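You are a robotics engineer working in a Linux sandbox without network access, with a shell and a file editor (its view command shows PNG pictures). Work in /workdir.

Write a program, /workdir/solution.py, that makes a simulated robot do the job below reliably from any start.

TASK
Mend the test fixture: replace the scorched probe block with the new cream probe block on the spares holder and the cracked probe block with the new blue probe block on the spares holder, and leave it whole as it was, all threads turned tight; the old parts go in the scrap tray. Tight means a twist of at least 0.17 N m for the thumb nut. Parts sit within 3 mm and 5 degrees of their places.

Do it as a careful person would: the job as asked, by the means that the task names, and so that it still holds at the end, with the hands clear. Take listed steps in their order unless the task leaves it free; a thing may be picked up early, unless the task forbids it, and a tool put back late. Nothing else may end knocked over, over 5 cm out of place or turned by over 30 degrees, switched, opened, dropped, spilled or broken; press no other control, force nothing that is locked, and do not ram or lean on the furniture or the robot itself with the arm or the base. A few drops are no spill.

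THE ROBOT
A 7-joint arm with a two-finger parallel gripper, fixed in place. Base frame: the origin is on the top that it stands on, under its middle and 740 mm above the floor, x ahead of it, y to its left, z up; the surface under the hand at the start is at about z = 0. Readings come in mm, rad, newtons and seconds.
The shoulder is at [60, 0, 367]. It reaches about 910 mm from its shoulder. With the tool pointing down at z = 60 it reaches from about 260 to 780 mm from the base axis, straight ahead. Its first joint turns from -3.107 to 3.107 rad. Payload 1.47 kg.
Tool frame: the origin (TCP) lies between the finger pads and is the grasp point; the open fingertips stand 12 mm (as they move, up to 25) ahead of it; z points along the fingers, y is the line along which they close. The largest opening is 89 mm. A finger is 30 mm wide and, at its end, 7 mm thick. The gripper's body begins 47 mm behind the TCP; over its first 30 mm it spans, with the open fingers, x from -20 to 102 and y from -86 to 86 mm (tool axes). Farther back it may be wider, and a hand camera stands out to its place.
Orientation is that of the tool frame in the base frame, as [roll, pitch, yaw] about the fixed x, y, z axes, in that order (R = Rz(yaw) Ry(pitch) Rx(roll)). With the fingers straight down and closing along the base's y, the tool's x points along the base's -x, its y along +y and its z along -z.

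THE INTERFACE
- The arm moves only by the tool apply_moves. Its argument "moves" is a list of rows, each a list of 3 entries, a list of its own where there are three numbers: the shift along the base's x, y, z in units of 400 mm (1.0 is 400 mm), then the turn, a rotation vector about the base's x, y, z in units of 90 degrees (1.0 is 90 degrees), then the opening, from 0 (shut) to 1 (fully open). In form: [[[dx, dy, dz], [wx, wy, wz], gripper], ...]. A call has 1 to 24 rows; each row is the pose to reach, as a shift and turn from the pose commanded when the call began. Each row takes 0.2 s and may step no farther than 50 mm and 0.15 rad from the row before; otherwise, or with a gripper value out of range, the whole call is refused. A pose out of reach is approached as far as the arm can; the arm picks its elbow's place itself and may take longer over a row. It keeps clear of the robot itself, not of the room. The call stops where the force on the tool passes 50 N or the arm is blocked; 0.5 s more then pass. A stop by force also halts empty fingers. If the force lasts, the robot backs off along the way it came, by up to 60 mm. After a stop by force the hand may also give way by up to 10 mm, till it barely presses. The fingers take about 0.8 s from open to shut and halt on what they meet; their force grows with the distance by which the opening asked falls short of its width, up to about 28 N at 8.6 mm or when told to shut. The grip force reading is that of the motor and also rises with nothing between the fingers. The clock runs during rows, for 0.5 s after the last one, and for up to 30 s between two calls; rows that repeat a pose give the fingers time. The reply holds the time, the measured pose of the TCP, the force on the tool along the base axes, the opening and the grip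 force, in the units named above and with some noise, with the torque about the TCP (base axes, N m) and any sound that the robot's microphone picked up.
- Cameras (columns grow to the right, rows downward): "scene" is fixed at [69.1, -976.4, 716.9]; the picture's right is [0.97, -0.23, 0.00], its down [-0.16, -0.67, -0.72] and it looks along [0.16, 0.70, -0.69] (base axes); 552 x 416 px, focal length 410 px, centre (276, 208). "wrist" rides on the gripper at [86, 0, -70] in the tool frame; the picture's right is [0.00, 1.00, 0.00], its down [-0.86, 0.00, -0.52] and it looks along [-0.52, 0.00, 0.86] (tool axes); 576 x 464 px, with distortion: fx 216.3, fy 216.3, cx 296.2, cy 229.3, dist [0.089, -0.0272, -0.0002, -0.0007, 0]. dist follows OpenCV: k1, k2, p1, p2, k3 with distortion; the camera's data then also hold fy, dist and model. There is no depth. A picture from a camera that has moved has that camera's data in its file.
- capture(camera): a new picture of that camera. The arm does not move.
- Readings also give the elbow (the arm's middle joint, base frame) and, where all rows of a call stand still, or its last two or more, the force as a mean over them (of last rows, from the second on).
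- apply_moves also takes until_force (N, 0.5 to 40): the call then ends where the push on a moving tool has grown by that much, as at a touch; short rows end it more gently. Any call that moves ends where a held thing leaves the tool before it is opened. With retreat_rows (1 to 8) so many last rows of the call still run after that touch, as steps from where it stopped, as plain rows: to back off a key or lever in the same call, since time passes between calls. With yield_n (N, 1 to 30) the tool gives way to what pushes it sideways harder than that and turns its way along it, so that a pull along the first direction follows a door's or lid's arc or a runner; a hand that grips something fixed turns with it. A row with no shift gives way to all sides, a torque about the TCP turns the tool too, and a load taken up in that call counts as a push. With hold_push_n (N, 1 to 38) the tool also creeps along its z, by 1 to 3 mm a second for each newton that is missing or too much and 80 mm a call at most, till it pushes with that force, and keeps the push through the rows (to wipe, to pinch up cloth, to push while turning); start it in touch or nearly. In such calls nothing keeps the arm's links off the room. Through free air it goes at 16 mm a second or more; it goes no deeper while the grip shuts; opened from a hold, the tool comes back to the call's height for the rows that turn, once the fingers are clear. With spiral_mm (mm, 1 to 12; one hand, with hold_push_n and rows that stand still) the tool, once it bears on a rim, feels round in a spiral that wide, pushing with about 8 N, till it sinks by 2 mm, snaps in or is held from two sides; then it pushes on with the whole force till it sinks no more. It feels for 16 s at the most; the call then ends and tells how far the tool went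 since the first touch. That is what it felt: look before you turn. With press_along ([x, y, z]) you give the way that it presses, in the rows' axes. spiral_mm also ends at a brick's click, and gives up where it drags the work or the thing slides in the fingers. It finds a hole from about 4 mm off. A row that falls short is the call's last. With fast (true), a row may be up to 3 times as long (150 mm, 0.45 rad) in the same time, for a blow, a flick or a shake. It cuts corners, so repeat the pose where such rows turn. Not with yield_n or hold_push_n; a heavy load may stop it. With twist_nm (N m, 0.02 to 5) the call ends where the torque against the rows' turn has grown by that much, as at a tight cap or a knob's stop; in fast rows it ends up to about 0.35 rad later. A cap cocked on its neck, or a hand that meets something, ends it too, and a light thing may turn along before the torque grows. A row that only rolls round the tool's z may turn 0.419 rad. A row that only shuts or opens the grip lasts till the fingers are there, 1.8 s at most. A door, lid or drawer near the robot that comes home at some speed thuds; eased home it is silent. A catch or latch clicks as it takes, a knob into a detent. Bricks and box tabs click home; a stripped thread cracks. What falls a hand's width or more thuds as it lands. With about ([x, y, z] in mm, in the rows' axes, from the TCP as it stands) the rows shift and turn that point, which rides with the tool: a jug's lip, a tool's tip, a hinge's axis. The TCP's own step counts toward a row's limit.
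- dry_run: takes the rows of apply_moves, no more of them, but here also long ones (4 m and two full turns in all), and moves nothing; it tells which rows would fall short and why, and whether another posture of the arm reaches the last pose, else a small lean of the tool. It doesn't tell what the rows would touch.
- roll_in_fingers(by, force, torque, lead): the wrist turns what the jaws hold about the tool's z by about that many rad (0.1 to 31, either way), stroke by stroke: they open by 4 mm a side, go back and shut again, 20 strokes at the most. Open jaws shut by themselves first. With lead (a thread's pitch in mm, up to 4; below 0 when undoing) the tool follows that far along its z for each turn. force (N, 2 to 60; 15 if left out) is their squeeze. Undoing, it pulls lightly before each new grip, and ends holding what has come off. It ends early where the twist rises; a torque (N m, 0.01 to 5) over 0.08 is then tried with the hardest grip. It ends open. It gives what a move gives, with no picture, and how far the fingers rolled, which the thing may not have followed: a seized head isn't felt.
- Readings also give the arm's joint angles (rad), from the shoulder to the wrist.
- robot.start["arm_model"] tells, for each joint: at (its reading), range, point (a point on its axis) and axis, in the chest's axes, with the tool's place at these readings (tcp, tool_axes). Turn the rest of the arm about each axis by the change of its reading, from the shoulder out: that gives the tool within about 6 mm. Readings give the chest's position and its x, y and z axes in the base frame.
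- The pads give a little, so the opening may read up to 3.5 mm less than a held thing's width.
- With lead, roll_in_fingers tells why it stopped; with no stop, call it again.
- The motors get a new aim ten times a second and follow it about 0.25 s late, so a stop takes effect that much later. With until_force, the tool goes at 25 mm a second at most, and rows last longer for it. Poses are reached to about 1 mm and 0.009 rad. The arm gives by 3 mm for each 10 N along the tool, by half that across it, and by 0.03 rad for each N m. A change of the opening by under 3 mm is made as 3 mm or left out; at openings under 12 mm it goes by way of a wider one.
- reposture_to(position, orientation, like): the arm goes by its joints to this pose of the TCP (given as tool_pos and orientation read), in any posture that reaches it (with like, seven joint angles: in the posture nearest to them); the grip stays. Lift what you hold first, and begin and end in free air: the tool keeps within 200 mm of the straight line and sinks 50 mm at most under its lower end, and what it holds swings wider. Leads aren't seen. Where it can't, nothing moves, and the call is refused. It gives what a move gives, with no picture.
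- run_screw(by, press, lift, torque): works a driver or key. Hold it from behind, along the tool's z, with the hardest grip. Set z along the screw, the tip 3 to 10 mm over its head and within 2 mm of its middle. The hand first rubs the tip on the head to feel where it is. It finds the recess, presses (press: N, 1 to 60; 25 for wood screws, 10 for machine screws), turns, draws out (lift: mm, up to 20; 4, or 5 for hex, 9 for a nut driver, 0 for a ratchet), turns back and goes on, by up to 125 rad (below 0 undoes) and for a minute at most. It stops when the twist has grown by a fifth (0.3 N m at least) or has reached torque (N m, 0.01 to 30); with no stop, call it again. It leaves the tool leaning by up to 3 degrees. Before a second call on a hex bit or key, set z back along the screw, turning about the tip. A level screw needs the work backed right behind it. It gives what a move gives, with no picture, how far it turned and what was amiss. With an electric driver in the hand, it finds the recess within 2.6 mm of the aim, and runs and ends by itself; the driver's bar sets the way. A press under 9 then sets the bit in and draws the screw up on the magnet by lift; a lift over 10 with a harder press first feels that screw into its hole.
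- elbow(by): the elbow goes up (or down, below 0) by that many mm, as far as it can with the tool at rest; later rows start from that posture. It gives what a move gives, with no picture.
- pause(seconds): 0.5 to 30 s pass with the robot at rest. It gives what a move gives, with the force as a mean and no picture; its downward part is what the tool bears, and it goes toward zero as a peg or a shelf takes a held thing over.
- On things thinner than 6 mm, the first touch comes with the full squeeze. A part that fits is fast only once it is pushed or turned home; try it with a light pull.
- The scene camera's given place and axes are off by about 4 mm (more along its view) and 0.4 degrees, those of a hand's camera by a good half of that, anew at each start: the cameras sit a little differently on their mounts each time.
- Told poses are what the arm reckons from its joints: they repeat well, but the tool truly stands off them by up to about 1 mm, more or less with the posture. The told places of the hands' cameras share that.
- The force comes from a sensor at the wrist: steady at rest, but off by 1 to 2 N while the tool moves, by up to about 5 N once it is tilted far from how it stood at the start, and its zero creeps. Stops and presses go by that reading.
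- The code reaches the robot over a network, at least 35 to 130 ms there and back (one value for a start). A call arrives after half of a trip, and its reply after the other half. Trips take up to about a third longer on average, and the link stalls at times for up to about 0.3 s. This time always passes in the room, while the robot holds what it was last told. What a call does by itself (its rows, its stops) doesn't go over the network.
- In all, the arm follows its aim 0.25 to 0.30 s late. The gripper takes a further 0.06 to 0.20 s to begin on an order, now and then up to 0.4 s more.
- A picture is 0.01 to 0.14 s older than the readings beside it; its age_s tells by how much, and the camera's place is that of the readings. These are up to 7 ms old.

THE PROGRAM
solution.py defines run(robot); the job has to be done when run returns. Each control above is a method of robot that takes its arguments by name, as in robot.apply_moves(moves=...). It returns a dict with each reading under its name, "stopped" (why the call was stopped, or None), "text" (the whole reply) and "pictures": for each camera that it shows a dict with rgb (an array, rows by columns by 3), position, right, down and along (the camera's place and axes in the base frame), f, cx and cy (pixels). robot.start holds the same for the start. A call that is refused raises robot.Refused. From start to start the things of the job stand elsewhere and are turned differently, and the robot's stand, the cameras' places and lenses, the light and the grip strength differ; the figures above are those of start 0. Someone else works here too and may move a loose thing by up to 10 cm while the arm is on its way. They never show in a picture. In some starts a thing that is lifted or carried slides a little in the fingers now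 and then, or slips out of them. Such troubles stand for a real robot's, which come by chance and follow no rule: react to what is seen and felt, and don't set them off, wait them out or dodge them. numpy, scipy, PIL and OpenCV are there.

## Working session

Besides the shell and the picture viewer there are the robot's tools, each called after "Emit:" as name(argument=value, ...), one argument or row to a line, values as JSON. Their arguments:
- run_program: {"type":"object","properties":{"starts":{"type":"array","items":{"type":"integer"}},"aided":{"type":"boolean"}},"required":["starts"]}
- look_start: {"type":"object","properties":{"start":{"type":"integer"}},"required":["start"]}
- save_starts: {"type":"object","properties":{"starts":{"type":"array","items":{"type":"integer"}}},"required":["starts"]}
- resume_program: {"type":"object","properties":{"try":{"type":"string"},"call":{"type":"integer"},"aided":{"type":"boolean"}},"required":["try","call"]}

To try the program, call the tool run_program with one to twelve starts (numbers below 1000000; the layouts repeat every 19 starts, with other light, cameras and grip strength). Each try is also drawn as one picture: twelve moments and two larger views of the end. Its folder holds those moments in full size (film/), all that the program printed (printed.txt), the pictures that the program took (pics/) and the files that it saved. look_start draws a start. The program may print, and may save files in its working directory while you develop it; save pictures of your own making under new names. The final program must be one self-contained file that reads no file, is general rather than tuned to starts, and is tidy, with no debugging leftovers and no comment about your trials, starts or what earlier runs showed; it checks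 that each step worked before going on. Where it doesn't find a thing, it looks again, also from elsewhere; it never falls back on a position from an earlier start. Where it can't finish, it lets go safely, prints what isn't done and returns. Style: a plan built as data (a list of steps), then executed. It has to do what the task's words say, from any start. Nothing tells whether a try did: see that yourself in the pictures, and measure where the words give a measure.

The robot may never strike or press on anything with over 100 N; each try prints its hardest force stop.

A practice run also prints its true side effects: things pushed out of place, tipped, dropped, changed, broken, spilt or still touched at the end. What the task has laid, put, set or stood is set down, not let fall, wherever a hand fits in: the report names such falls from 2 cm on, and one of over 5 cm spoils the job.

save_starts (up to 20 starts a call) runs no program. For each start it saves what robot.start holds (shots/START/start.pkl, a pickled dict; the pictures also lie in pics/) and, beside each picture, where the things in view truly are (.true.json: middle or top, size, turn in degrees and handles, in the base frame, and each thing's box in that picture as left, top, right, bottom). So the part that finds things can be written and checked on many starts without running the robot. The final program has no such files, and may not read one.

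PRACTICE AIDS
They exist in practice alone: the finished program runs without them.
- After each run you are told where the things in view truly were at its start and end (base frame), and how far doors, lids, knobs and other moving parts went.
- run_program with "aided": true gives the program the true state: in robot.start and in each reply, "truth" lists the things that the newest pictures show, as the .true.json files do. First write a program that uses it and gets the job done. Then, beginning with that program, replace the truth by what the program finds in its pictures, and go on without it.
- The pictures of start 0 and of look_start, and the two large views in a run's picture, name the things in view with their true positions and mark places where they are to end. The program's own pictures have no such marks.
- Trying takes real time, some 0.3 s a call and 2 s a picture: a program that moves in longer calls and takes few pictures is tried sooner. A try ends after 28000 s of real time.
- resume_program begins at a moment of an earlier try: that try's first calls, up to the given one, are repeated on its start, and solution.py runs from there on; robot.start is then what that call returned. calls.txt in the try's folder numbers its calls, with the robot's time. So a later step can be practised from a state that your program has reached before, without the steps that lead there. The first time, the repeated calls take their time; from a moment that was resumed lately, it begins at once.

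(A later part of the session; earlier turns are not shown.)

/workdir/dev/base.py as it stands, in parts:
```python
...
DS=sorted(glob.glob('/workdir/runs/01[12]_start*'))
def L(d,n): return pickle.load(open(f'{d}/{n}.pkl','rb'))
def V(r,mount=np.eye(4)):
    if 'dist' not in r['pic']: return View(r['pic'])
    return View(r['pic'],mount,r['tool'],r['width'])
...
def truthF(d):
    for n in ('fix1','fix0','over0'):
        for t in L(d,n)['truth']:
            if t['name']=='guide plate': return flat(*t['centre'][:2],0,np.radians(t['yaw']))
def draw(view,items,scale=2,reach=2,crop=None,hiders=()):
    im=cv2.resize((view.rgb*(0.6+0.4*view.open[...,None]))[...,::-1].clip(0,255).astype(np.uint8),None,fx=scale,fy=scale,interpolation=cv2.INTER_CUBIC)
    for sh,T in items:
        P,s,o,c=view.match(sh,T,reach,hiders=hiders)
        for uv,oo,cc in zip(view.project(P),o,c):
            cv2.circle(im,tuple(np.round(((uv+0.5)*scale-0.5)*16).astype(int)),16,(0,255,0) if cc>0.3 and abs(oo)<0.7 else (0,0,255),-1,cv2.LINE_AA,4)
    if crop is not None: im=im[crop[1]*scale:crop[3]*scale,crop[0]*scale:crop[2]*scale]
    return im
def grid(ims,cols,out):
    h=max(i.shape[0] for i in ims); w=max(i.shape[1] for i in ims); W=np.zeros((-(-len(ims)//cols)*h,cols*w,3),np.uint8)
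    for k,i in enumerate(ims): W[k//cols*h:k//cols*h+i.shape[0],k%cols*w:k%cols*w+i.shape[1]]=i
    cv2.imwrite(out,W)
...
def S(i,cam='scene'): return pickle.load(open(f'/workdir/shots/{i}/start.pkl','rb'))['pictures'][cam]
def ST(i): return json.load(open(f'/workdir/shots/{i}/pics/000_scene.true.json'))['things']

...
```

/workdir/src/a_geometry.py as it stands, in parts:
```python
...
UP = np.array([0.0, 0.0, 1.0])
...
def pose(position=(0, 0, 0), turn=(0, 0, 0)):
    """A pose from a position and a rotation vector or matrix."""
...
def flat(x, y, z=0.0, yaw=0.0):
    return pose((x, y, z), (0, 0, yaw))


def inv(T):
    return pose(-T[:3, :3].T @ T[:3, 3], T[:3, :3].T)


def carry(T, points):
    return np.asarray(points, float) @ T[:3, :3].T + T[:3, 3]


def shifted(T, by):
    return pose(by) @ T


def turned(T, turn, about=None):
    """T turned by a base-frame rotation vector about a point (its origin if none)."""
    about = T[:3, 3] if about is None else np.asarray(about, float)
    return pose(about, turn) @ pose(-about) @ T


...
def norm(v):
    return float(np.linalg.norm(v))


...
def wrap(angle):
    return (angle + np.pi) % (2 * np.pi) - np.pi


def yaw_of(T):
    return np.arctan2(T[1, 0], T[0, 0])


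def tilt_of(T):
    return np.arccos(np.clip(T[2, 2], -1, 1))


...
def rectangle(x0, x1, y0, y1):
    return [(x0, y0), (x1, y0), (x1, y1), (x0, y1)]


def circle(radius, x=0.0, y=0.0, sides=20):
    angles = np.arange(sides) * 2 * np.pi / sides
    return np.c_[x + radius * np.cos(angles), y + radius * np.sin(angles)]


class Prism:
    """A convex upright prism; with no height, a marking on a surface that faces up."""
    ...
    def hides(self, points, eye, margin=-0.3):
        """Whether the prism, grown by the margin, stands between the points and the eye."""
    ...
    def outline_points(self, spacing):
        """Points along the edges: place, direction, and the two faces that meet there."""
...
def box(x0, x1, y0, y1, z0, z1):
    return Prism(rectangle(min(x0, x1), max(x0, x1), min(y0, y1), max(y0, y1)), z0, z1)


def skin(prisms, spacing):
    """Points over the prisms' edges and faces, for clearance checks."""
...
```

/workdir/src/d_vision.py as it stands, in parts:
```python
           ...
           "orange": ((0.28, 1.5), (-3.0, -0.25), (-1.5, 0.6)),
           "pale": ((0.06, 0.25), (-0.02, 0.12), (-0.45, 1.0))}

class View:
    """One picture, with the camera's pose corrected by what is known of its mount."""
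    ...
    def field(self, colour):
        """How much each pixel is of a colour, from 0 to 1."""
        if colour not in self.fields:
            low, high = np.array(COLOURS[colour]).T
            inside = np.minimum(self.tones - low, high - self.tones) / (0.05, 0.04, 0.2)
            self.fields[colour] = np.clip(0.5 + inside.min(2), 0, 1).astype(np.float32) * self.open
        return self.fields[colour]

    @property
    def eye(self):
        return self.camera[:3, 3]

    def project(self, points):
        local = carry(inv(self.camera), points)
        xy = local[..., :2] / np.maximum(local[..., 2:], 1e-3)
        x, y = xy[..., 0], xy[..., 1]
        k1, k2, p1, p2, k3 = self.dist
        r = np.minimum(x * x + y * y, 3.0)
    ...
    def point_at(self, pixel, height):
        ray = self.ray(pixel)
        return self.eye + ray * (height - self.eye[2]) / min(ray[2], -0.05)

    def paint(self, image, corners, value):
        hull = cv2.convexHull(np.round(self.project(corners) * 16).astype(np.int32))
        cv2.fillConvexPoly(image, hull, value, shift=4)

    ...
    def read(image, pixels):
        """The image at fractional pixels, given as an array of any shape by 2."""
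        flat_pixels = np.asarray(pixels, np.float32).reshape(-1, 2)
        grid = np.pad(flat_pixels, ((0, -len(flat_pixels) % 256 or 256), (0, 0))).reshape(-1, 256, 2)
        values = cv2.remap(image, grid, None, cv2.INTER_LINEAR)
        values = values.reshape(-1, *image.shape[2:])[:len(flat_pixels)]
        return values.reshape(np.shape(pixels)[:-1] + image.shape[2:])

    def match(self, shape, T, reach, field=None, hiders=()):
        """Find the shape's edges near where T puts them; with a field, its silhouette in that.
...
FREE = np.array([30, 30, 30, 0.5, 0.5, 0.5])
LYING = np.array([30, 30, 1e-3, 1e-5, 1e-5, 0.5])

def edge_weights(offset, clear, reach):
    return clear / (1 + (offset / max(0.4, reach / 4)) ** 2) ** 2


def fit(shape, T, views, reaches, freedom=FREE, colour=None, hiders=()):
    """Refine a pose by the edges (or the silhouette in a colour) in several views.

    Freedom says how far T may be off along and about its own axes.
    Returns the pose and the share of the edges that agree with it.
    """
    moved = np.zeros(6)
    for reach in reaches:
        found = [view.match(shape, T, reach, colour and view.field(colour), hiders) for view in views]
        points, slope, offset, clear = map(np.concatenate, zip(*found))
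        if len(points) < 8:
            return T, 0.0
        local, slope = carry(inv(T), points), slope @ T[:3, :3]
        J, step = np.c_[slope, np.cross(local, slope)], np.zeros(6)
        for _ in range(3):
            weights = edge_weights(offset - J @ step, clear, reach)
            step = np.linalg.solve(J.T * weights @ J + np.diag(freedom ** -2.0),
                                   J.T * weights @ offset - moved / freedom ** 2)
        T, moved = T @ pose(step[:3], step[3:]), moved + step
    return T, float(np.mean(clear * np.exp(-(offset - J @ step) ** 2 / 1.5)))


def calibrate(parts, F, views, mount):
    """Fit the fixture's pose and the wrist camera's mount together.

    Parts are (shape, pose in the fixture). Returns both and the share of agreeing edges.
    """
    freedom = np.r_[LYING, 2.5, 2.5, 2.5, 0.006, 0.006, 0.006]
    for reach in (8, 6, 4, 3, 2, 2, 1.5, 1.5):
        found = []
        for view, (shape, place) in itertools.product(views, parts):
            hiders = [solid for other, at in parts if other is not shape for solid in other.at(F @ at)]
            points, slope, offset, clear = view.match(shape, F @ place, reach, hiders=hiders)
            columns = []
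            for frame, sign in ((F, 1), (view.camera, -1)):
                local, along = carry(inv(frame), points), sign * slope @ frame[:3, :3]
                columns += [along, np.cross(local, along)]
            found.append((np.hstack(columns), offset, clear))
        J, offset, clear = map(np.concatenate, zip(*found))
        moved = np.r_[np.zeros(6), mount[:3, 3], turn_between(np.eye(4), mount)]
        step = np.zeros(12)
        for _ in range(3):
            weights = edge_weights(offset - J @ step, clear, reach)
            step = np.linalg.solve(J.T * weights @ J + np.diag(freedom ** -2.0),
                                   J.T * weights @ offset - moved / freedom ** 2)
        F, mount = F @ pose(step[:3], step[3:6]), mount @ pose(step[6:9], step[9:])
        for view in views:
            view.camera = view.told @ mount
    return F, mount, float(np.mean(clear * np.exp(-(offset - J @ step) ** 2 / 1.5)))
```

```bash
cd /workdir && cat > src/b_parts.py <<'EOF'
# ----------------------------------------------------------------- the parts

class Shape:
    """Prisms that move as one, with points along their edges to fit pictures by."""

    def __init__(self, prisms, spacing):
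        self.solids = [prism for prism in prisms if prism.solid]
        parts = [prism.outline_points(spacing) for prism in prisms]
        self.points = np.concatenate([part[0] for part in parts])
        self.directions = np.concatenate([part[1] for part in parts])
        self.sides = np.concatenate([prism.normals[part[2]] for prism, part in zip(prisms, parts)])
        cosine = (self.sides[:, 0] * self.sides[:, 1]).sum(1)
        self.rounded = (cosine > 0.9) & (cosine < 0.999)
        self.corners = np.concatenate([prism.corners for prism in self.solids])
        self.skin = skin(self.solids, 3 * spacing)
        self.probes = 0.93 * self.skin[::len(self.skin) // 50 + 1]

    def at(self, T):
        return [(T, prism) for prism in self.solids]


def marking(x, y, half_x, half_y, z):
    return box(x - half_x, x + half_x, y - half_y, y + half_y, z, z)


def turns(axis, count):
    return [pose(turn=np.eye(3)[axis] * 2 * np.pi * k / count) for k in range(count)]


POCKETS = (-60, -20, 20, 60)
STUDS = (-112, 112)
DECK_TOP, RIM_TOP, PLATE_TOP, STUD_TOP = 34, 42, 64, 76
TAB_Y = -36
TRAY_FLOOR = 4

DECK = Shape([box(-129, 129, -49, 49, 31.5, DECK_TOP)]
             + [marking(x, TAB_Y, 10.1, 4.1, DECK_TOP) for x in POCKETS], 4)
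FIXTURE = ([box(-131, 131, -51, 51, 0, DECK_TOP), box(-152, 152, -11, 11, 0, 6),
            box(-75, 75, -25.5, 25.5, DECK_TOP, RIM_TOP)]
           + [Prism(circle(radius, x, sides=8), DECK_TOP, top)
              for x in STUDS for radius, top in ((7, 56), (3.5, STUD_TOP))])
TRAY = Shape([box(-65, 65, -55, 55, 0, 35)], 6)
TRAY_WALLS = ([box(side * 61, side * 65, -55, 55, 0, 35) for side in (-1, 1)]
              + [box(-65, 65, side * 51, side * 55, 0, 35) for side in (-1, 1)])
LEAFLET_FACE = Shape([Prism(rectangle(-210, 210, 0, 297), -0.5, 0.5, pose(turn=(1.103, 0, 0)))], 10)
LEAFLET = Prism([(-2, 0), (195, 0), (195, 268), (132, 268)], -212, 212,
                pose(turn=np.array([[0, 0, 1], [1, 0, 0], [0, 1, 0]])))
SIDEWAYS = pose(turn=(np.pi / 2, 0, 0))
QUARTERS = turns(1, 4)


class Kind:
    """What is known of a kind of part, in a frame at the middle of what the fingers grip."""

    def __init__(self, shape, seat, grips, depths, rests, twins, spins, pins=()):
        self.shape = shape
        self.seat = seat        # its height in the fixture
        self.grips = grips      # (turn that takes y to the closing line, width, cost)
        self.depths = depths    # how far the fingertips may pass its middle, best first
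        self.rests = rests      # the ways it can lie, upright first
        self.twins = twins      # turns that leave it looking nearly the same
        self.spins = spins      # turns that change nothing
        self.pins = np.array(pins, float).reshape(-1, 3)
        self.solids = shape.solids + ([box(-6, 6, -13, 13, 11, 22)] if len(pins) else [])
        self.skin = skin(self.solids, 8)
        self.size = np.linalg.norm(shape.corners, axis=1).max()

    def lowest(self, T):
        return carry(T, self.skin)[:, 2].min()

    def resting(self, turn, x, y, ground=0.0):
        return shifted(turn, (x, y, ground - self.lowest(turn)))


def block_kind(outline, pin_rows):
    return Kind(Shape([Prism(outline, -11, 11)], 2.5), seat=45,
                grips=[(turn, *grip) for turn, grip in zip(turns(2, 4), [(44, 0), (22, 0.7)] * 2)],
                depths=(1.5, -1.5, -4.5, -7.5),
                rests=QUARTERS + [SIDEWAYS, inv(SIDEWAYS)],
                twins=[a @ b for a in QUARTERS for b in turns(2, 2)], spins=turns(2, 1),
                pins=list(itertools.product((-4, 4), pin_rows, (13, 16, 19))))


BLOCKS = {"cream": block_kind([(-11, -22), (11, -22), (11, 16), (5, 22), (-11, 22)], (-11, -3.7, 3.7, 11)),
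          "blue": block_kind([(-11, -22), (11, -22), (11, 22), (-5, 22), (-11, 16)], (-9, 0, 9))}
PLATE = Kind(Shape([box(-126, 126, -25, 25, -4, 4)] + [marking(x, 0, 7.8, 14.8, 4) for x in POCKETS], 4),
             seat=60, grips=[(turn, 50, 0) for turn in turns(2, 2)], depths=(2,),
             rests=turns(0, 1), twins=turns(0, 1), spins=turns(2, 2))
NUT = Kind(Shape([Prism(circle(12), -5, 5), Prism(circle(7), -10, -5), Prism(circle(3.1), 5, 5)], 4),
           seat=74, grips=[(turn, 24, 0) for turn in turns(2, 12)], depths=(6.5, 3, 0, -3),
           rests=[QUARTERS[k] for k in (0, 2, 1)], twins=turns(1, 2), spins=turns(2, 12))


EOF
python - <<'EOF'
s=open('/workdir/src/d_vision.py').read()
a=s.index('def fit(shape'); b=s.index('def calibrate(')
s=s[:a]+'''def fit(shape, T, views, reaches, freedom=FREE, colour=None, hiders=(), axes=np.eye(3)):
    """Refine a pose by the edges (or the silhouette in a colour) in several views.

    Freedom says how far T may be off along and about the axes.
    Returns the pose and the share of the edges that agree with it.
    """
    moved = np.zeros(6)
    for reach in reaches:
        found = [view.match(shape, T, reach, colour and view.field(colour), hiders) for view in views]
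        points, slope, offset, clear = map(np.concatenate, zip(*found))
        if len(points) < 8:
            return T, 0.0
        J = np.c_[slope @ axes, np.cross(points - T[:3, 3], slope) @ axes]
        step, share = adjust(J, offset, clear, reach, freedom, moved)
        T, moved = shifted(turned(T, axes @ step[3:]), axes @ step[:3]), moved + step
    return T, share


'''+s[b:]
a=s.index('def edge_weights'); b=s.index('def fit(shape')
s=s[:a]+'''def adjust(J, offset, clear, reach, freedom, moved):
    """The robust least-squares step onto the found edges, and the share that then agrees."""
    step = np.zeros(len(freedom))
    for _ in range(3):
        weights = clear / (1 + ((offset - J @ step) / max(0.4, reach / 3)) ** 2) ** 2
        step = np.linalg.solve(J.T * weights @ J + np.diag(freedom ** -2.0),
                               J.T * weights @ offset - moved / freedom ** 2)
    return step, float(np.mean(clear * np.exp(-(offset - J @ step) ** 2 / 1.5)))


'''+s[b:]
a=s.index('        step = np.zeros(12)'); b=s.index('        F, mount = F @')
s=s[:a]+'        step, share = adjust(J, offset, clear, reach, freedom, moved)\n'+s[b:]
s=s.replace('return F, mount, float(np.mean(clear * np.exp(-(offset - J @ step) ** 2 / 1.5)))','return F, mount, share')
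s=s.replace('''    @property
    def eye(self):''','''    def sample(self, colour, points, unseen=0.4):
        """How much the picture is of a colour at places in the room."""
        pixels = self.project(points)
        return self.read(self.field(colour), pixels) + unseen * (1 - self.read(self.open, pixels))

    def blobs(self, colour, leave_out=()):
        """Middles and areas of the patches of a colour, apart from the solids left out."""
        mask = (self.field(colour) > 0.6).astype(np.uint8)
        for T, prism in leave_out:
            self.paint(mask, carry(T, prism.corners), 0)
        mask = cv2.morphologyEx(mask, cv2.MORPH_OPEN, np.ones((3, 3)))
        mask = cv2.morphologyEx(mask, cv2.MORPH_CLOSE, np.ones((3, 3)))
        _, _, stats, middles = cv2.connectedComponentsWithStats(mask)
        return list(zip(middles[1:], stats[1:, cv2.CC_STAT_AREA]))

    def area_of(self, corners):
        return cv2.contourArea(cv2.convexHull(self.project(corners).astype(np.float32)))

    @property
    def eye(self):''')
s=s.replace('''           "pale": ((0.06''','''           "paper": ((0.06, 0.3), (-0.2, 0.12), (-0.45, 1.0)),
           "pale": ((0.06''')
open('/workdir/src/d_vision.py','w').write(s)
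EOF
cat > src/e_finding.py <<'EOF'
# ------------------------------------------------------------ finding things

def coverage(shape, poses, views, colour):
    """For each pose, how much of the shape would lie on its colour."""
    poses = np.asarray(poses)
    points = shape.probes @ poses[:, :3, :3].transpose(0, 2, 1) + poses[:, None, :3, 3]
    return np.mean([view.sample(colour, points).mean(1) for view in views], 0)


def pose_grid(T, xs, ys, yaws):
    """Copies of T, turned about the vertical and shifted along the table."""
    shifts = np.zeros((len(xs) * len(ys), 4, 4))
    shifts[:, :2, 3] = list(itertools.product(xs, ys))
    return np.concatenate([turned(T, UP * yaw) + shifts for yaw in yaws])


def spots_of(shape, colour, view, height, leave_out=(), least=0.25):
    """Places at a height where the view shows a patch of the shape's colour and size."""
    spots = [(view.point_at(pixel, height), area) for pixel, area in view.blobs(colour, leave_out)]
    return [spot for spot, area in spots
            if norm(spot[:2]) < 950 and least < area / view.area_of(shape.corners + spot) < 2.2]


def closed_fixture():
    return ([(DECK, np.eye(4)), (PLATE.shape, flat(0, 0, PLATE.seat))]
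            + [(NUT.shape, flat(x, 0, NUT.seat)) for x in STUDS])


def find_fixture(view):
    """The closed fixture's rough pose, either way round: two nuts with the plate between."""
    strip = [(x, y, PLATE_TOP) for x in (-85, -40, 0, 40, 85) for y in (-12, 0, 12)]
    around = [(x, y, 0) for x in (-100, -50, 0, 50, 100) for y in (-130, -90, 90, 130)]
    best, found = 0.5, None
    for a, b in itertools.combinations(spots_of(NUT.shape, "red", view, NUT.seat), 2):
        F = flat(*(a + b)[:2] / 2, 0, np.arctan2(*(b - a)[1::-1]))
        score = np.sqrt(view.sample("paper", carry(F, strip)).mean()
                        * view.sample("mat", carry(F, around)).mean())
        if abs(norm(b - a) - 2 * STUDS[1]) < 14 and score > best:
            best, found = score, F
    return found


def find_leaflet(views, F):
    """The pose of the leaflet's front edge on either side of the fixture, or None."""
    poses = np.concatenate([F @ side @ pose_grid(np.eye(4), range(-240, 241, 24), range(70, 340, 16),
                                                 np.arange(-0.56, 0.57, 0.08)) for side in turns(2, 2)])
    scores = coverage(LEAFLET_FACE, poses, views, "paper")
    poses = poses[np.argsort(-scores)[:300]]
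    front = np.array([(x, -20, 0) for x in range(-200, 201, 40)])
    scores = np.sort(-scores)[:300] - 0.3 * np.array(
        [np.mean([view.sample("mat", carry(T, front)) for view in views]) for T in poses])
    T, share = max((fit(LEAFLET_FACE, T, views, (16, 10, 6, 4, 4), LYING, "paper")
                    for T in poses[np.argsort(scores)[:20:5]]), key=lambda result: result[1])
    return T if share > 0.2 else None


def find_tray(views):
    spots = spots_of(TRAY, "orange", views[-1], 18)
    if not spots:
        return None
    poses = np.concatenate([pose_grid(flat(*spot[:2]), range(-48, 49, 8), range(-48, 49, 8),
                                      np.arange(18) * np.pi / 18) for spot in spots])
    T = poses[coverage(TRAY, poses, views, "orange").argmax()]
    T, share = max((fit(TRAY, T @ turn, views, (12, 8, 5, 3, 3), LYING, "orange")
                    for turn in turns(2, 4)[:2]), key=lambda result: result[1])
    return T if share > 0.3 else None


def pin_evidence(kind, T, views, hiders):
    """Above zero where the picture is busy at the pins' places, below where it is plain."""
    pins, evidence = carry(T, kind.pins), []
    for view in views:
        seen = view.read(view.open, view.project(pins)) > 0.99
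        for place, prism in kind.shape.at(T) + list(hiders):
            seen &= ~prism.hides(carry(inv(place), pins), carry(inv(place), view.eye))
        patch = view.read(view.rgb, view.project(pins)[:, None] + circle(1.8, sides=8))
        evidence += list(seen * (np.minimum(np.linalg.norm(patch.std(1), axis=1) / 14, 1) - 0.5))
    return np.mean(evidence) if evidence else 0.0


def estimate(kind, colour, views, spot, ground, hiders):
    """The pose of a part near a spot, its edges' agreement, and its lead over look-alike poses."""
    steps = np.linspace(-0.5, 0.5, 9) * kind.size
    fits = []
    for rest in kind.rests[:3] + kind.rests[5:]:
        poses = pose_grid(kind.resting(rest, *spot[:2], ground), steps, steps, np.arange(24) * np.pi / 12)
        T = poses[coverage(kind.shape, poses, views, colour).argmax()]
        T = fit(kind.shape, T, views, (10, 7, 5, 3), FREE / 3, colour, hiders)[0]
        fits.append(fit(kind.shape, T, views, (4, 3, 2, 2), FREE / 3, hiders=hiders))
    T = max(fits, key=lambda result: result[1])[0]
    rated = []
    for twin in kind.twins:
        other, share = fit(kind.shape, T @ twin, views, (3, 2, 1.5, 1.5), FREE / 6, hiders=hiders)
        sunk = kind.lowest(other) < -4
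        rated.append((share + 0.3 * pin_evidence(kind, other, views, hiders) - sunk, share, other))
    rated.sort(key=lambda result: -result[0])
    return rated[0][2], rated[0][1], rated[0][0] - rated[1][0] if len(rated) > 1 else 1.0


EOF
cat > dev/t7.py <<'EOF'
exec(open('dev/base.py').read())
np.set_printoptions(precision=1)
ims=[]
for i in range(19):
    d={x['name']:x for x in ST(i)}; F0=flat(*d['guide plate']['centre'][:2],0,np.radians(d['guide plate']['yaw'])); v=View(S(i)); t=time.time()
    def err(T,T0): 
        if T is None: return None
        E=inv(T0)@T; return np.r_[E[:2,3],np.degrees(wrap(2*yaw_of(E))/2)]
    F=find_fixture(v); lf=find_leaflet([v],F0); tr=find_tray([v])
    l0=flat(*d['leaflet']['centre'][:2],0,np.radians(d['leaflet']['yaw']))@flat(0,-96.5) if 'leaflet' in d else F0
    print(i,err(F,F0),'leaf' if 'leaflet' in d else 'rel',err(lf,l0),'tray',err(tr,F0@flat(270,0)),round(time.time()-t,1))
    ims.append(draw(v,[(s,T) for s,T in ((LEAFLET_FACE,lf),(TRAY,tr)) if T is not None],1))
grid([cv2.resize(i,None,fx=0.7,fy=0.7,interpolation=cv2.INTER_AREA) for i in ims],5,'pics/a.png')
EOF
python dev/t7.py
```

```text
0 [ -2.1 -10.7   0.5] leaf [ 1.8 -8.6  0.6] tray [-3.6 -8.7 -0.8] 0.1
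1 [-14.2   0.7  -0. ] leaf [-14.4   4.8   0.2] tray [-15.7  -1.6   0.7] 0.1
2 [-7.3 -6.2 -0.2] rel [109.4 191.4   1.5] tray [-7.5 -7.2 -3.8] 0.1
3 [ 1.7 -3.1  0.7] rel [ 97.3 185.9  -7.6] tray [ 1.2 -1.7  1.4] 0.1
4 [6.6 0.5 0.4] leaf [6.6 7.5 0.3] tray [ 6.8 -0.3 -0.2] 0.1
5 [ 4.8 -6.5 -0. ] rel [172.6 181.7  18. ] tray [ 0.6 -6.7 -3.2] 0.1
6 [-2.1 -0.8 -0.6] leaf [2.3 3.7 0.2] tray [-4.  -5.  -0.1] 0.1
7 [-1.7 -9.3  0.7] leaf [-0.9 -5.8  0.9] tray [-2.3 -7.6  0.6] 0.1
8 [3.  5.2 0.1] leaf [5.2 8.2 0.2] tray [0.9 8.8 0.2] 0.1
9 [15.3  3.1  0.4] rel [109.2 112.5   5. ] tray [8.1 1.9 0.5] 0.1
10 [-0.9  2.7 -0.1] rel [ 19.2 205.5  -3.8] tray [0.7 0.  0.2] 0.1
11 [ 0.6 12.6 -0.7] leaf [-1.5 17.  -0.8] tray [ 2.  31.3  0.3] 0.1
12 [ 0.8 -2.4  0.1] rel [ 52.2 232.7  -2.2] tray [-2.2 -4.3  0.3] 0.1
13 [-4.7 -6.   0.3] leaf [ 1.2 -2.9 -0. ] tray [-6.  -7.5  0.7] 0.1
14 [ 1.  -5.9  0.4] leaf [ 3.4 -3.4  0.8] tray [-1.6 -6.4  0.9] 0.1
15 [ 8.  -2.  -0.3] leaf [12.  -0.6 -0.8] tray [ 6.5 -6.2  0.4] 0.1
16 [-14.4   6.6  -0.2] leaf [-9.5  9.7  0.2] tray [-12.8   4.    0.6] 0.1
17 [ 16.5 -10.9   0.2] leaf [16.9 -8.7 -0.6] tray [ 12.1 -11.6   3.7] 0.1
18 [ 5.   9.4 -0.4] rel [-59.8 180.9  -9.9] tray [4.1 5.6 0.1] 0.1
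```

View /workdir/pics/a.png

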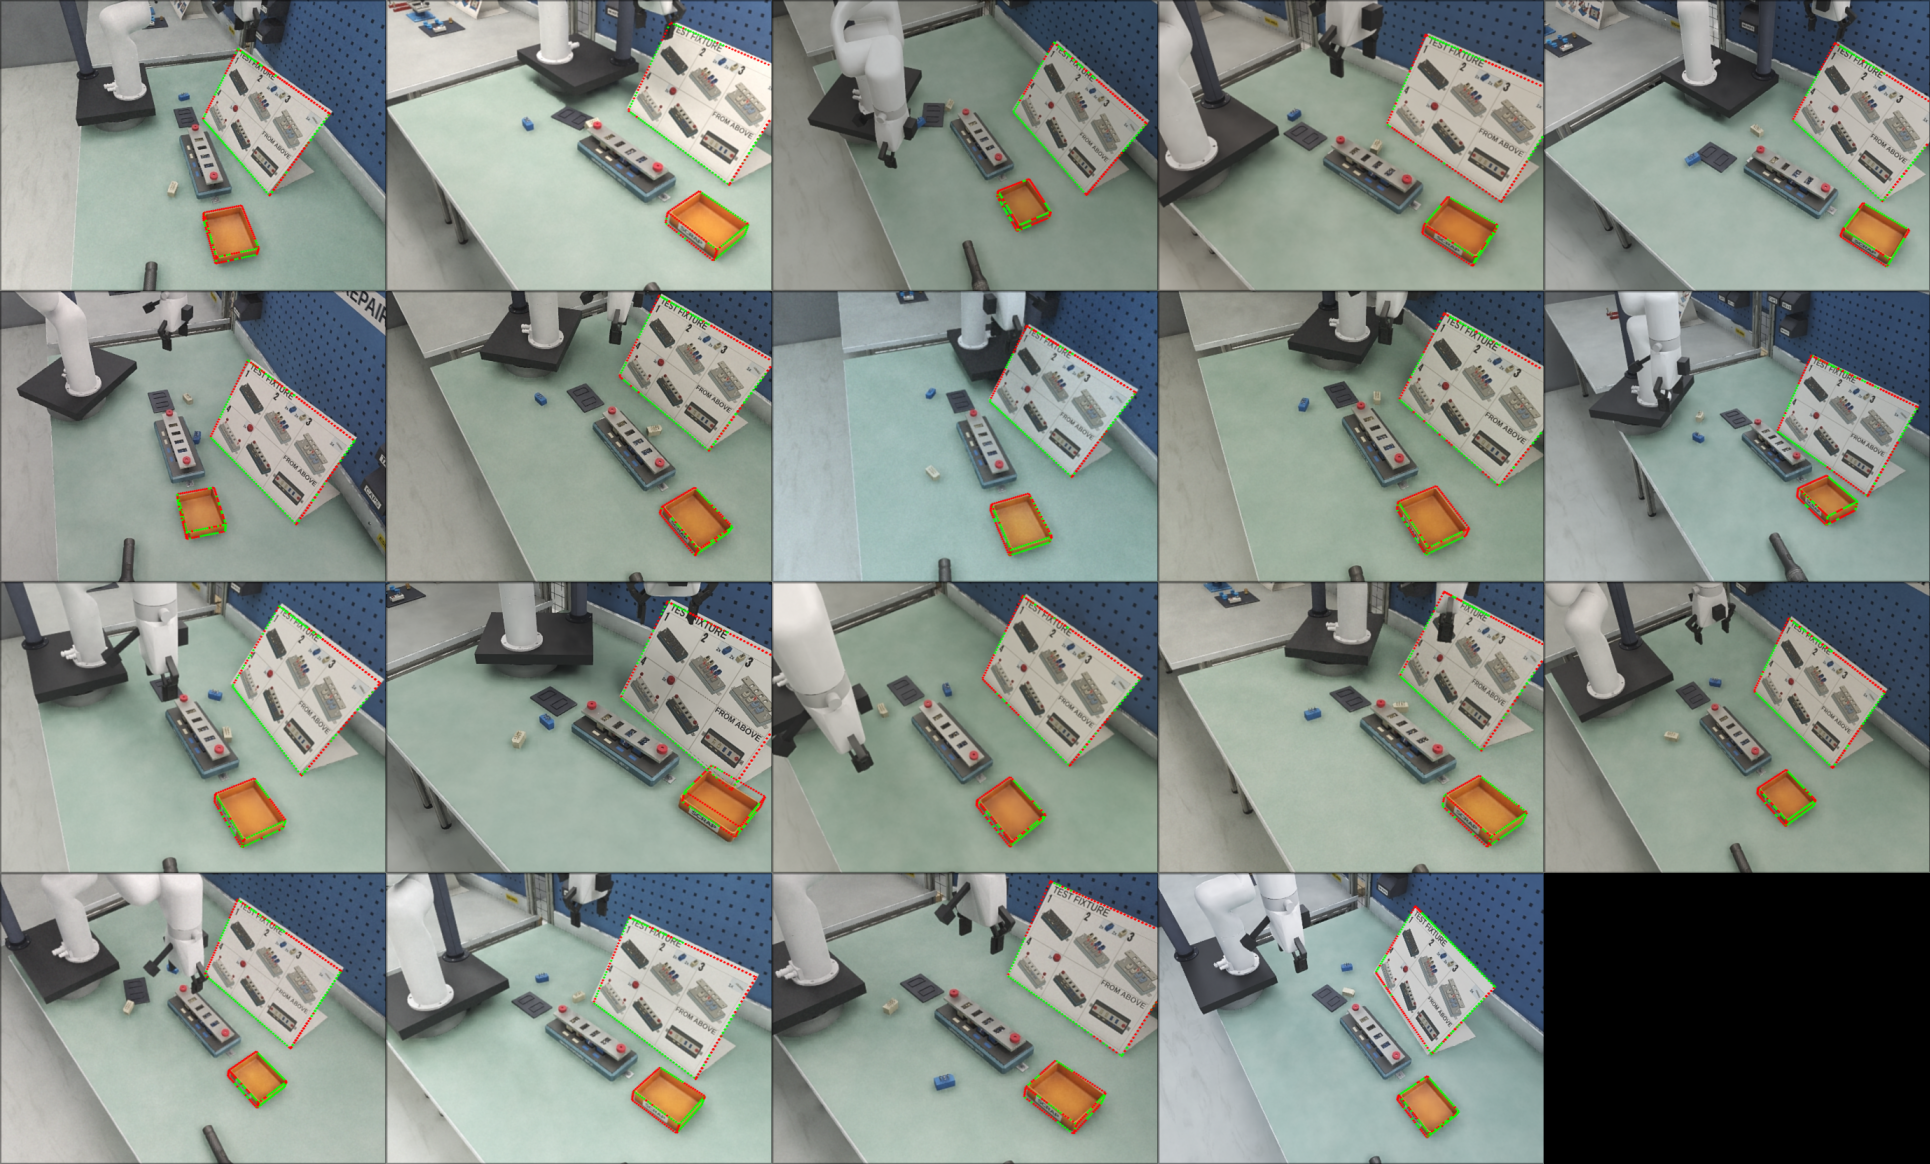

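```bash
cd /workdir && cat >> dev/base.py <<'EOF'
def calib(d):
    vs=[V(L(d,f'fix{k}')) for k in range(4)]
    return calibrate(closed_fixture(),truthF(d),vs,np.eye(4))[:2]
def zoom(view,T,items,half=45,scale=3,hiders=()):
    c=np.round(view.project(T[:3,3])).astype(int); c=np.clip(c,half,np.array(view.rgb.shape[1::-1])-half)
    return draw(view,items,scale,crop=(c[0]-half,c[1]-half,c[0]+half,c[1]+half),hiders=hiders)
EOF
cat > dev/t8.py <<'EOF'
exec(open('dev/base.py').read())
np.set_printoptions(precision=1)
ims=[]
for d in DS:
    F,M=calib(d); hid=[(F,FIXTURE[0])]+[h for s,p in closed_fixture()[1:] for h in s.at(F@p)]
    for c in BLOCKS:
        rs=[L(d,f'{c}{k}') for k in range(5)]; vs=[V(r,M) for r in rs]; K=BLOCKS[c]
        t=[x for r in rs for x in r['truth'] if x['name']==c+' probe block' and x['centre'][2]<30][0]
        print(d[-8:],c,t['centre'],t['yaw'],t['tilt'],end=': ')
        for i,j in ((0,2),(1,3),(2,4),(0,3)):
            sp=spots_of(K.shape,c,vs[j],13,hid); sp=min(sp,key=lambda s:norm(s-t['centre'])) if sp else None
            if sp is None or norm(sp-t['centre'])>30: print('| nospot',end=' '); continue
            t0=time.time(); T,q,lead=estimate(K,c,[vs[i],vs[j]],sp,0,hid); dt=time.time()-t0
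            print('|',carry(T,(0,0,5.5))-t['centre'],round(np.degrees(wrap(yaw_of(T)-np.radians(t['yaw'])))),round(np.degrees(tilt_of(T))),f'{q:.2f} {lead:.2f}',end=' ')
            if i==0 and j==2: ims+=[zoom(v,T,[(K.shape,T)],40,3,hid) for v in (vs[i],vs[j])]
        print(round(dt,2))
grid(ims,8,'pics/a.png')
EOF
python dev/t8.py
```

```text
1_start1 cream [140.0, 310.0, 19.0] 86.0 24: | [ 0.9  1.1 -0.9] 0 22 0.88 0.11 | [ 1.2 -0.6 -0.8] 0 5 0.42 0.00 | [ 0.9  0.7 -1.2] 0 23 0.83 0.13 | [ 1.   0.7 -0.2] 0 23 0.77 0.13 0.13
1_start1 blue [293.0, 183.0, 17.0] 172.0 0: | [ 1.   1.2 -1.6] 0 0 0.88 0.12 | [ 1.   1.  -1.4] -1 1 0.90 0.11 | nospot | [ 1.1  1.1 -1.3] -1 0 0.85 0.06 0.13
_start18 cream [361.0, -265.0, 11.0] 61.0 90: | [ 0.4 -1.9 -1.1] -21 92 0.74 0.03 | [ 1.1 -1.4 -0.6] 172 88 0.76 0.03 | [ 0.4 -1.8 -1.4] -14 93 0.76 0.06 | [ 0.8 -1.6 -0.9] 154 89 0.75 0.02 0.13
_start18 blue [425.0, -147.0, 17.0] -110.0 0: | [ 1.6 -0.8 -1.7] 0 1 0.90 0.12 | [ 1.3 -0.6 -0.9] 0 0 0.86 0.12 | [ 1.4 -0.8 -0.6] 0 1 0.85 0.10 | [ 1.3 -0.8 -1.2] 0 1 0.87 0.10 0.13
1_start2 cream [269.0, 156.0, 19.0] 1.0 24: | [-3.9 -1.9 -3.1] -1 16 0.51 0.00 | [-1.3 -1.3 -0.4] 0 23 0.91 0.14 | [-1.2 -1.6 -0.7] -1 21 0.85 0.16 | [-7.7 -2.2 -6.6] 5 112 0.54 0.03 0.13
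1_start2 blue [190.0, 34.0, 23.0] -34.0 18: | [-1.2 -1.3 -1.2] 0 17 0.83 0.18 | [-1.2 -1.  -1.3] 0 17 0.77 0.14 | [-1.5 -1.4 -1.4] 0 17 0.83 0.12 | [-1.2 -1.3 -1.5] 0 17 0.83 0.12 0.13
1_start7 cream [369.0, 539.0, 17.0] 23.0 0: | [ 0.6  1.2 -0.4] 0 1 0.78 0.14 | [ 0.4  1.2 -0.8] 0 1 0.78 0.09 | [ 0.4  0.8 -1.3] 0 1 0.75 0.16 | [ 0.5  1.1 -0.4] 0 1 0.82 0.16 0.13
1_start7 blue [287.0, 167.0, 17.0] -41.0 0: | [-0.1  1.  -0.3] 0 1 0.87 0.12 | [-0.1  0.8 -0.8] 0 0 0.91 0.16 | nospot | [-0.2  1.  -0.2] 0 0 0.91 0.13 0.13
_start10 cream [337.0, -421.0, 17.0] -21.0 0: | [ 1.6  0.1 -1.5] 0 1 0.86 0.12 | [ 1.5 -0.1 -1.6] 0 2 0.88 0.15 | [ 1.5  0.  -1.6] 0 0 0.79 0.07 | [ 1.6 -0.  -1.5] 0 0 0.86 0.10 0.13
_start10 blue [389.0, -244.0, 17.0] 43.0 0: | [ 1.5  0.  -1.1] 0 1 0.91 0.12 | [ 1.5  0.1 -1.1] 0 1 0.94 0.17 | [ 1.3 -0.1 -1.4] 1 0 0.93 0.18 | [ 1.5  0.  -1.2] 0 1 0.94 0.13 0.13
_start11 cream [403.0, 25.0, 17.0] -107.0 0: | [ 0.9 -0.1 -1.4] 0 1 0.76 0.08 | [ 0.9 -0.1 -1.4] 0 1 0.83 0.15 | [ 1.1 -0.  -0.8] 0 1 0.80 0.12 | [ 0.9 -0.1 -1.4] 0 1 0.84 0.14 0.13
_start11 blue [332.0, 93.0, 17.0] -51.0 0: | [ 0.9  0.2 -1.6] 0 1 0.89 0.13 | [ 0.7  0.3 -1.4] 0 1 0.90 0.15 | [ 0.7  0.1 -1.5] 0 1 0.91 0.14 | [ 0.8  0.2 -1.6] 0 1 0.87 0.11 0.13
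_start15 cream [88.0, -258.0, 21.0] 123.0 11: | [-0.5  0.7 -1.3] 0 12 0.88 0.11 | [-0.1  1.  -0.7] 0 11 0.85 0.13 | [-0.4  1.  -1.3] 0 11 0.81 0.11 | [-0.6  0.9 -1.1] 0 13 0.83 0.08 0.13
_start15 blue [316.0, -189.0, 17.0] 24.0 0: | [ 0.1  1.1 -1.4] 0 1 0.91 0.10 | [ 0.   1.4 -1. ] 0 0 0.90 0.19 | [-0.3  1.3 -1.6] 0 1 0.85 0.11 | [-0.1  1.2 -1.2] 0 1 0.90 0.13 0.13
2_start3 cream [340.0, 409.0, 17.0] 15.0 0: | [ 0.2 -0.5 -1.4] 0 1 0.83 0.14 | [ 0.  -0.3 -1.4] 0 1 0.81 0.07 | [ 0.2 -0.6 -1.6] 0 1 0.80 0.15 | [ 0.2 -0.4 -2. ] 1 0 0.85 0.14 0.13
2_start3 blue [36.0, 352.0, 17.0] 6.0 0: | [ 1.2 -0.8 -0.6] 0 0 0.88 0.11 | [ 1.3 -0.5 -0.1] 0 0 0.86 0.11 | [ 1.2 -0.7 -0.6] 0 1 0.88 0.13 | [ 1.3 -0.8 -0.3] 0 0 0.87 0.08 0.13
2_start4 cream [76.0, 286.0, 17.0] 172.0 0: | nospot | [ 1.1 -0.9 -0.5] 1 0 0.79 0.09 | [ 1.2 -0.8 -0.3] 0 1 0.85 0.13 | [ 1.  -0.8 -0.5] 0 1 0.80 0.14 0.15
2_start4 blue [316.0, 218.0, 21.0] 72.0 12: | [ 0.2 -0.8 -0.2] 1 12 0.87 0.14 | [ 0.2 -0.7 -0.5] 1 12 0.85 0.16 | [-0.1 -0.6 -0.4] 1 12 0.92 0.17 | [ 0.4 -0.6 -0.6] 1 12 0.87 0.14 0.13
2_start5 cream [367.0, 212.0, 17.0] -121.0 0: | [ 1.1  0.6 -1.1] 0 1 0.86 0.16 | [ 1.1  0.5 -1.1] 0 1 0.78 0.09 | [ 0.9  0.4 -1.2] -1 1 0.80 0.14 | [ 1.2  0.5 -1. ] -1 1 0.81 0.13 0.13
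2_start5 blue [497.0, 48.0, 17.0] -161.0 0: | [ 0.8  0.9 -0.8] 1 0 0.91 0.16 | [ 0.7  1.1 -1. ] 0 1 0.83 0.14 | [ 0.8  0.8 -0.9] 0 1 0.78 0.12 | [ 0.8  1.  -1. ] 1 0 0.90 0.22 0.13
```

View /workdir/pics/a.png

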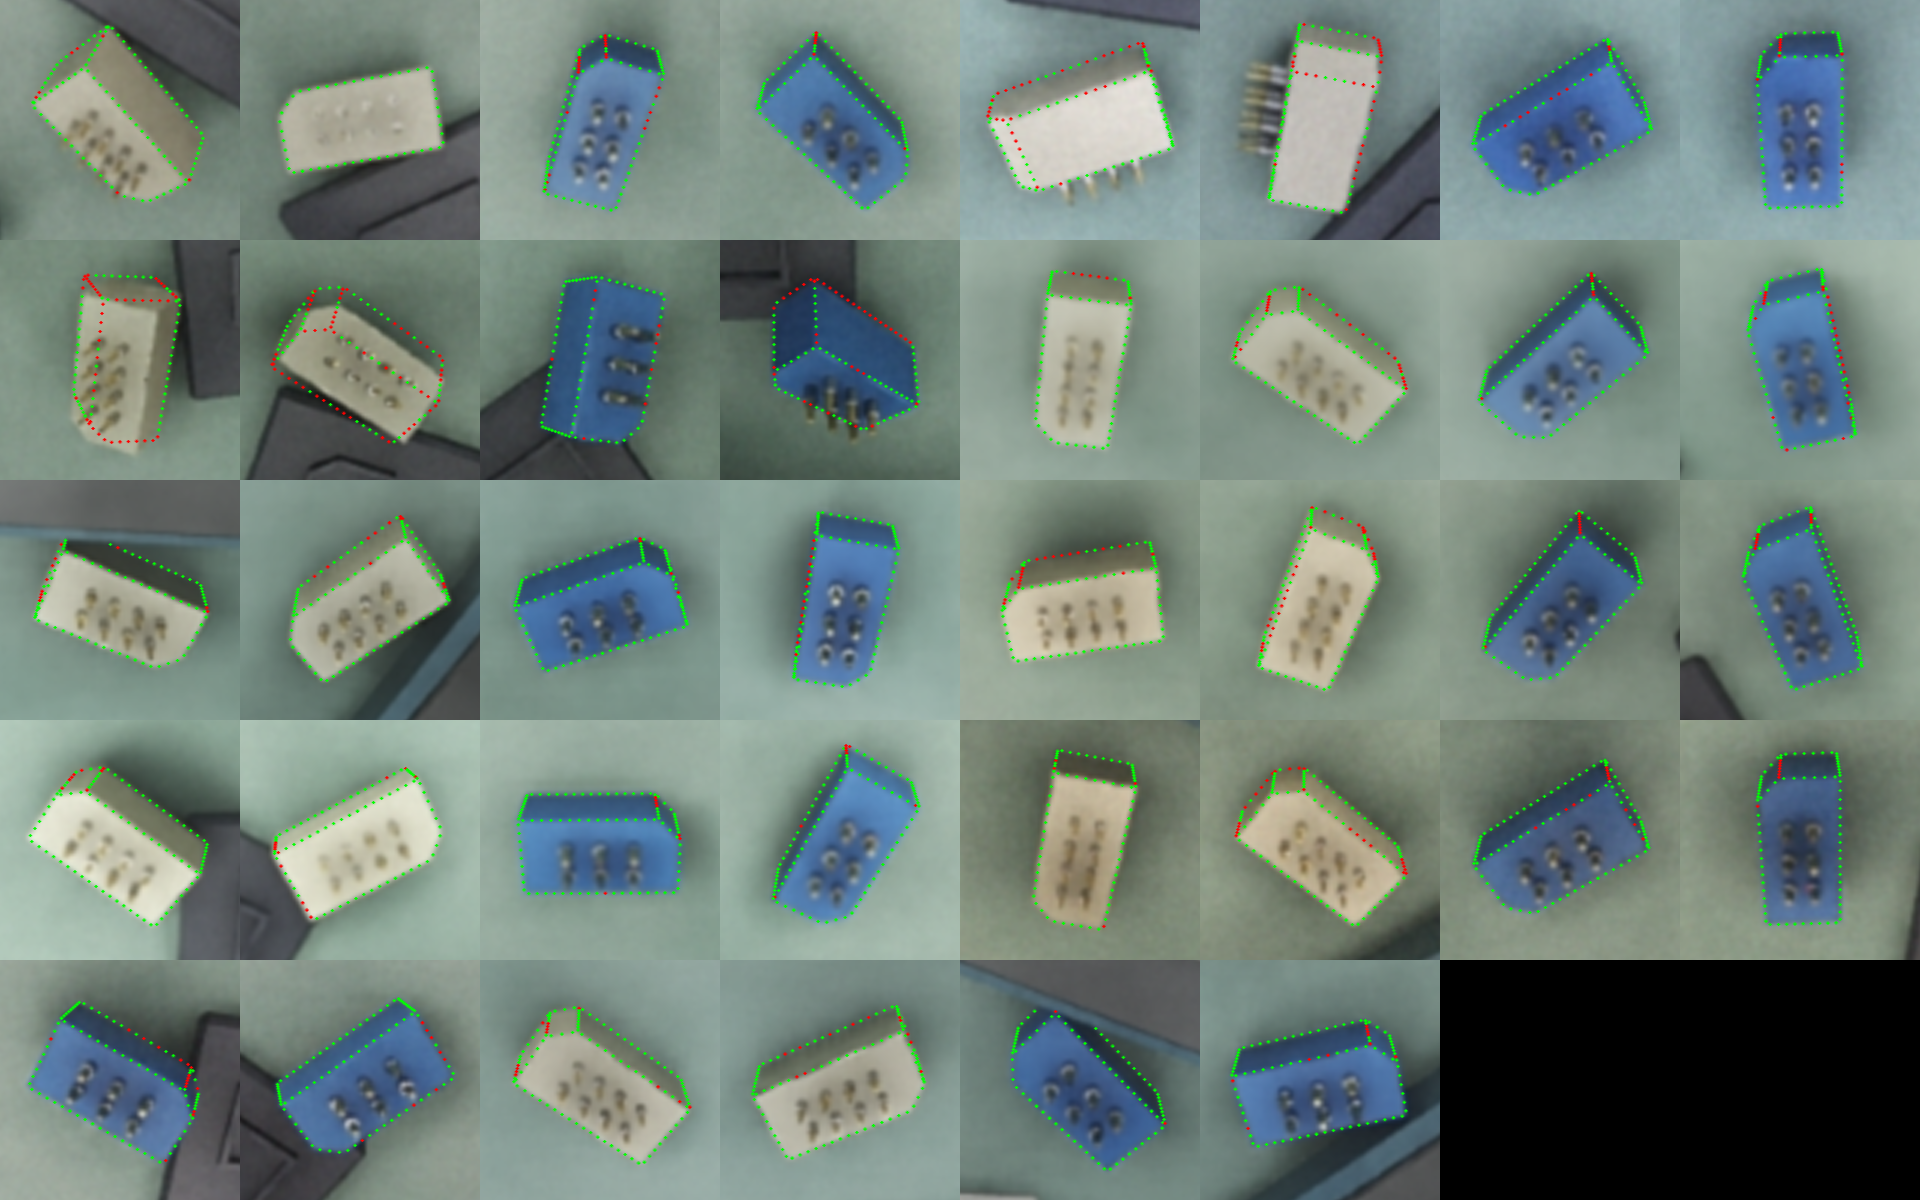

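```bash
cd /workdir && python - <<'EOF'
s=open('src/b_parts.py').read()
s=s.replace("depths, rests, twins, spins, pins=()):","depths, rests, lies, twins, spins, pins=()):")
s=s.replace("""# the ways it can lie, upright first
""","""# the ways it can be set down, upright first
        self.lies = lies        # the ways it may be found lying, but for its twins
""")
s=s.replace("rests=QUARTERS + [SIDEWAYS, inv(SIDEWAYS)],","rests=QUARTERS + [SIDEWAYS, inv(SIDEWAYS)], lies=turns(1, 16)[:4] + [QUARTERS[2], SIDEWAYS],")
s=s.replace("rests=turns(0, 1), twins","rests=turns(0, 1), lies=turns(0, 1), twins")
s=s.replace("rests=[QUARTERS[k] for k in (0, 2, 1)], twins","rests=QUARTERS[:3], lies=turns(1, 8)[:5], twins")
open('src/b_parts.py','w').write(s)
s=open('src/e_finding.py').read()
s=s.replace("for rest in kind.rests[:3] + kind.rests[5:]:","for lie in kind.lies:").replace("kind.resting(rest, *spot","kind.resting(lie, *spot")
s=s.replace('''    return rated[0][2], rated[0][1], rated[0][0] - rated[1][0] if len(rated) > 1 else 1.0
''','''    score, share, T = rated[0]
    keyed = tilt_of(T) < 0.8 and len(kind.pins)
    rivals = [rival for rival, _, other in rated[1:] if keyed or other[:3, 2] @ T[:3, 2] < 0.7]
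    return T, share, score - max(rivals, default=0)
''')
open('src/e_finding.py','w').write(s)
EOF
python dev/t8.py | grep -E "start(1|18|2|4|15) "
cat > dev/t9.py <<'EOF'
exec(open('dev/base.py').read())
acc={}
for d in DS:
    F,M=calib(d)
    for c in BLOCKS:
        rs=[L(d,f'{c}{k}') for k in range(5)]; vs=[V(r,M) for r in rs]; K=BLOCKS[c]
        t=[x for r in rs for x in r['truth'] if x['name']==c+' probe block' and x['centre'][2]<30][0]
        if t['tilt']: continue
        T=fit(K.shape,flat(*t['centre'][:2],11,np.radians(t['yaw'])),vs,(4,3,2,2,1.5))[0]; print(round(T[2,3],1),end=' ')
        for v in vs:
            P,s,o,cl=v.match(K.shape,T,2); loc=carry(inv(T),P); sl=s@T[:3,:3]
            for p,g,oo,cc in zip(loc,sl,o,cl):
                if cc<0.5: continue
                k='cham' if abs(p[0])<10.9 and 16.1<p[1]<21.9 else ('y' if abs(p[1])>21.9 else 'x')
                acc.setdefault((c,k,'top' if p[2]>10.9 else 'bot' if p[2]<-10.9 else 'vert'),[]).append(oo/norm(g))
for k in sorted(acc): print(k,len(acc[k]),round(np.median(acc[k]),2))
EOF
python dev/t9.py
```

```text
1_start1 cream [140.0, 310.0, 19.0] 86.0 24: | [ 0.9  1.1 -0.9] 0 22 0.88 0.11 | [ 1.   0.8 -0.4] 0 24 0.75 0.10 | [ 0.9  0.7 -1.2] 0 23 0.84 0.13 | [ 1.   0.6 -0.2] 0 23 0.76 0.13 0.17
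1_start1 blue [293.0, 183.0, 17.0] 172.0 0: | [ 1.   1.2 -1.6] 0 0 0.88 0.12 | [ 1.   1.  -1.4] -1 1 0.90 0.11 | nospot | [ 1.1  1.1 -1.3] -1 0 0.85 0.07 0.17
_start18 cream [361.0, -265.0, 11.0] 61.0 90: | [ 0.4 -1.9 -1.1] -20 92 0.75 0.15 | [ 1.1 -1.4 -0.6] 171 88 0.76 0.14 | [ 1.  -1.3 -0.6] 147 88 0.72 0.21 | [ 0.8 -1.6 -0.9] 152 89 0.75 0.11 0.17
_start18 blue [425.0, -147.0, 17.0] -110.0 0: | [ 1.6 -0.8 -1.7] 0 1 0.90 0.13 | [ 1.3 -0.6 -0.9] 0 0 0.86 0.12 | [ 1.4 -0.8 -0.6] 0 1 0.85 0.10 | [ 1.3 -0.8 -1.2] 0 1 0.87 0.10 0.17
1_start2 cream [269.0, 156.0, 19.0] 1.0 24: | [-1.3 -1.3 -0.4] -1 23 0.86 0.15 | [-1.3 -1.3 -0.4] 0 23 0.91 0.14 | [-1.2 -1.6 -0.7] -2 21 0.85 0.16 | [-1.3 -1.5 -0.2] -1 23 0.88 0.14 0.17
1_start2 blue [190.0, 34.0, 23.0] -34.0 18: | [-1.2 -1.3 -1.2] 0 17 0.83 0.18 | [-1.1 -1.  -1.2] 0 17 0.77 0.15 | [-1.5 -1.4 -1.4] 0 17 0.83 0.12 | [-1.2 -1.3 -1.5] 0 17 0.83 0.12 0.17
_start15 cream [88.0, -258.0, 21.0] 123.0 11: | [-0.5  0.7 -1.3] 0 12 0.88 0.11 | [-0.1  1.  -0.7] 0 11 0.85 0.13 | [-0.4  1.  -1.3] 0 11 0.80 0.11 | [-0.6  0.9 -1.1] 0 13 0.83 0.09 0.18
_start15 blue [316.0, -189.0, 17.0] 24.0 0: | [ 0.1  1.1 -1.4] 0 1 0.91 0.10 | [ 0.   1.4 -1. ] 0 0 0.90 0.19 | [-0.3  1.3 -1.6] 0 1 0.85 0.11 | [-0.1  1.2 -1.2] 0 1 0.90 0.13 0.17
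2_start4 cream [76.0, 286.0, 17.0] 172.0 0: | nospot | [ 1.1 -0.9 -0.5] 1 0 0.79 0.10 | [ 1.2 -0.8 -0.3] 0 1 0.85 0.13 | [ 1.  -0.8 -0.5] 0 1 0.80 0.14 0.18
2_start4 blue [316.0, 218.0, 21.0] 72.0 12: | [ 0.2 -0.8 -0.2] 1 12 0.87 0.14 | [ 0.2 -0.7 -0.5] 1 12 0.85 0.16 | [-0.1 -0.6 -0.4] 1 12 0.92 0.17 | [ 0.4 -0.6 -0.6] 1 12 0.87 0.14 0.17
10.2 10.6 10.6 10.9 9.9 10.5 10.3 10.0 10.3 10.1 11.1 11.2 10.5 10.7 ('blue', 'cham', 'bot') 54 -0.14
('blue', 'cham', 'top') 120 -0.02
('blue', 'x', 'bot') 618 -0.15
('blue', 'x', 'top') 1317 -0.04
('blue', 'x', 'vert') 174 0.03
('blue', 'y', 'bot') 244 -0.06
('blue', 'y', 'top') 600 -0.08
('blue', 'y', 'vert') 897 0.08
('cream', 'cham', 'bot') 34 -0.31
('cream', 'cham', 'top') 90 -0.03
('cream', 'x', 'bot') 347 -0.23
('cream', 'x', 'top') 990 -0.01
('cream', 'x', 'vert') 121 -0.01
('cream', 'y', 'bot') 162 -0.34
('cream', 'y', 'top') 448 -0.04
('cream', 'y', 'vert') 585 -0.06
```

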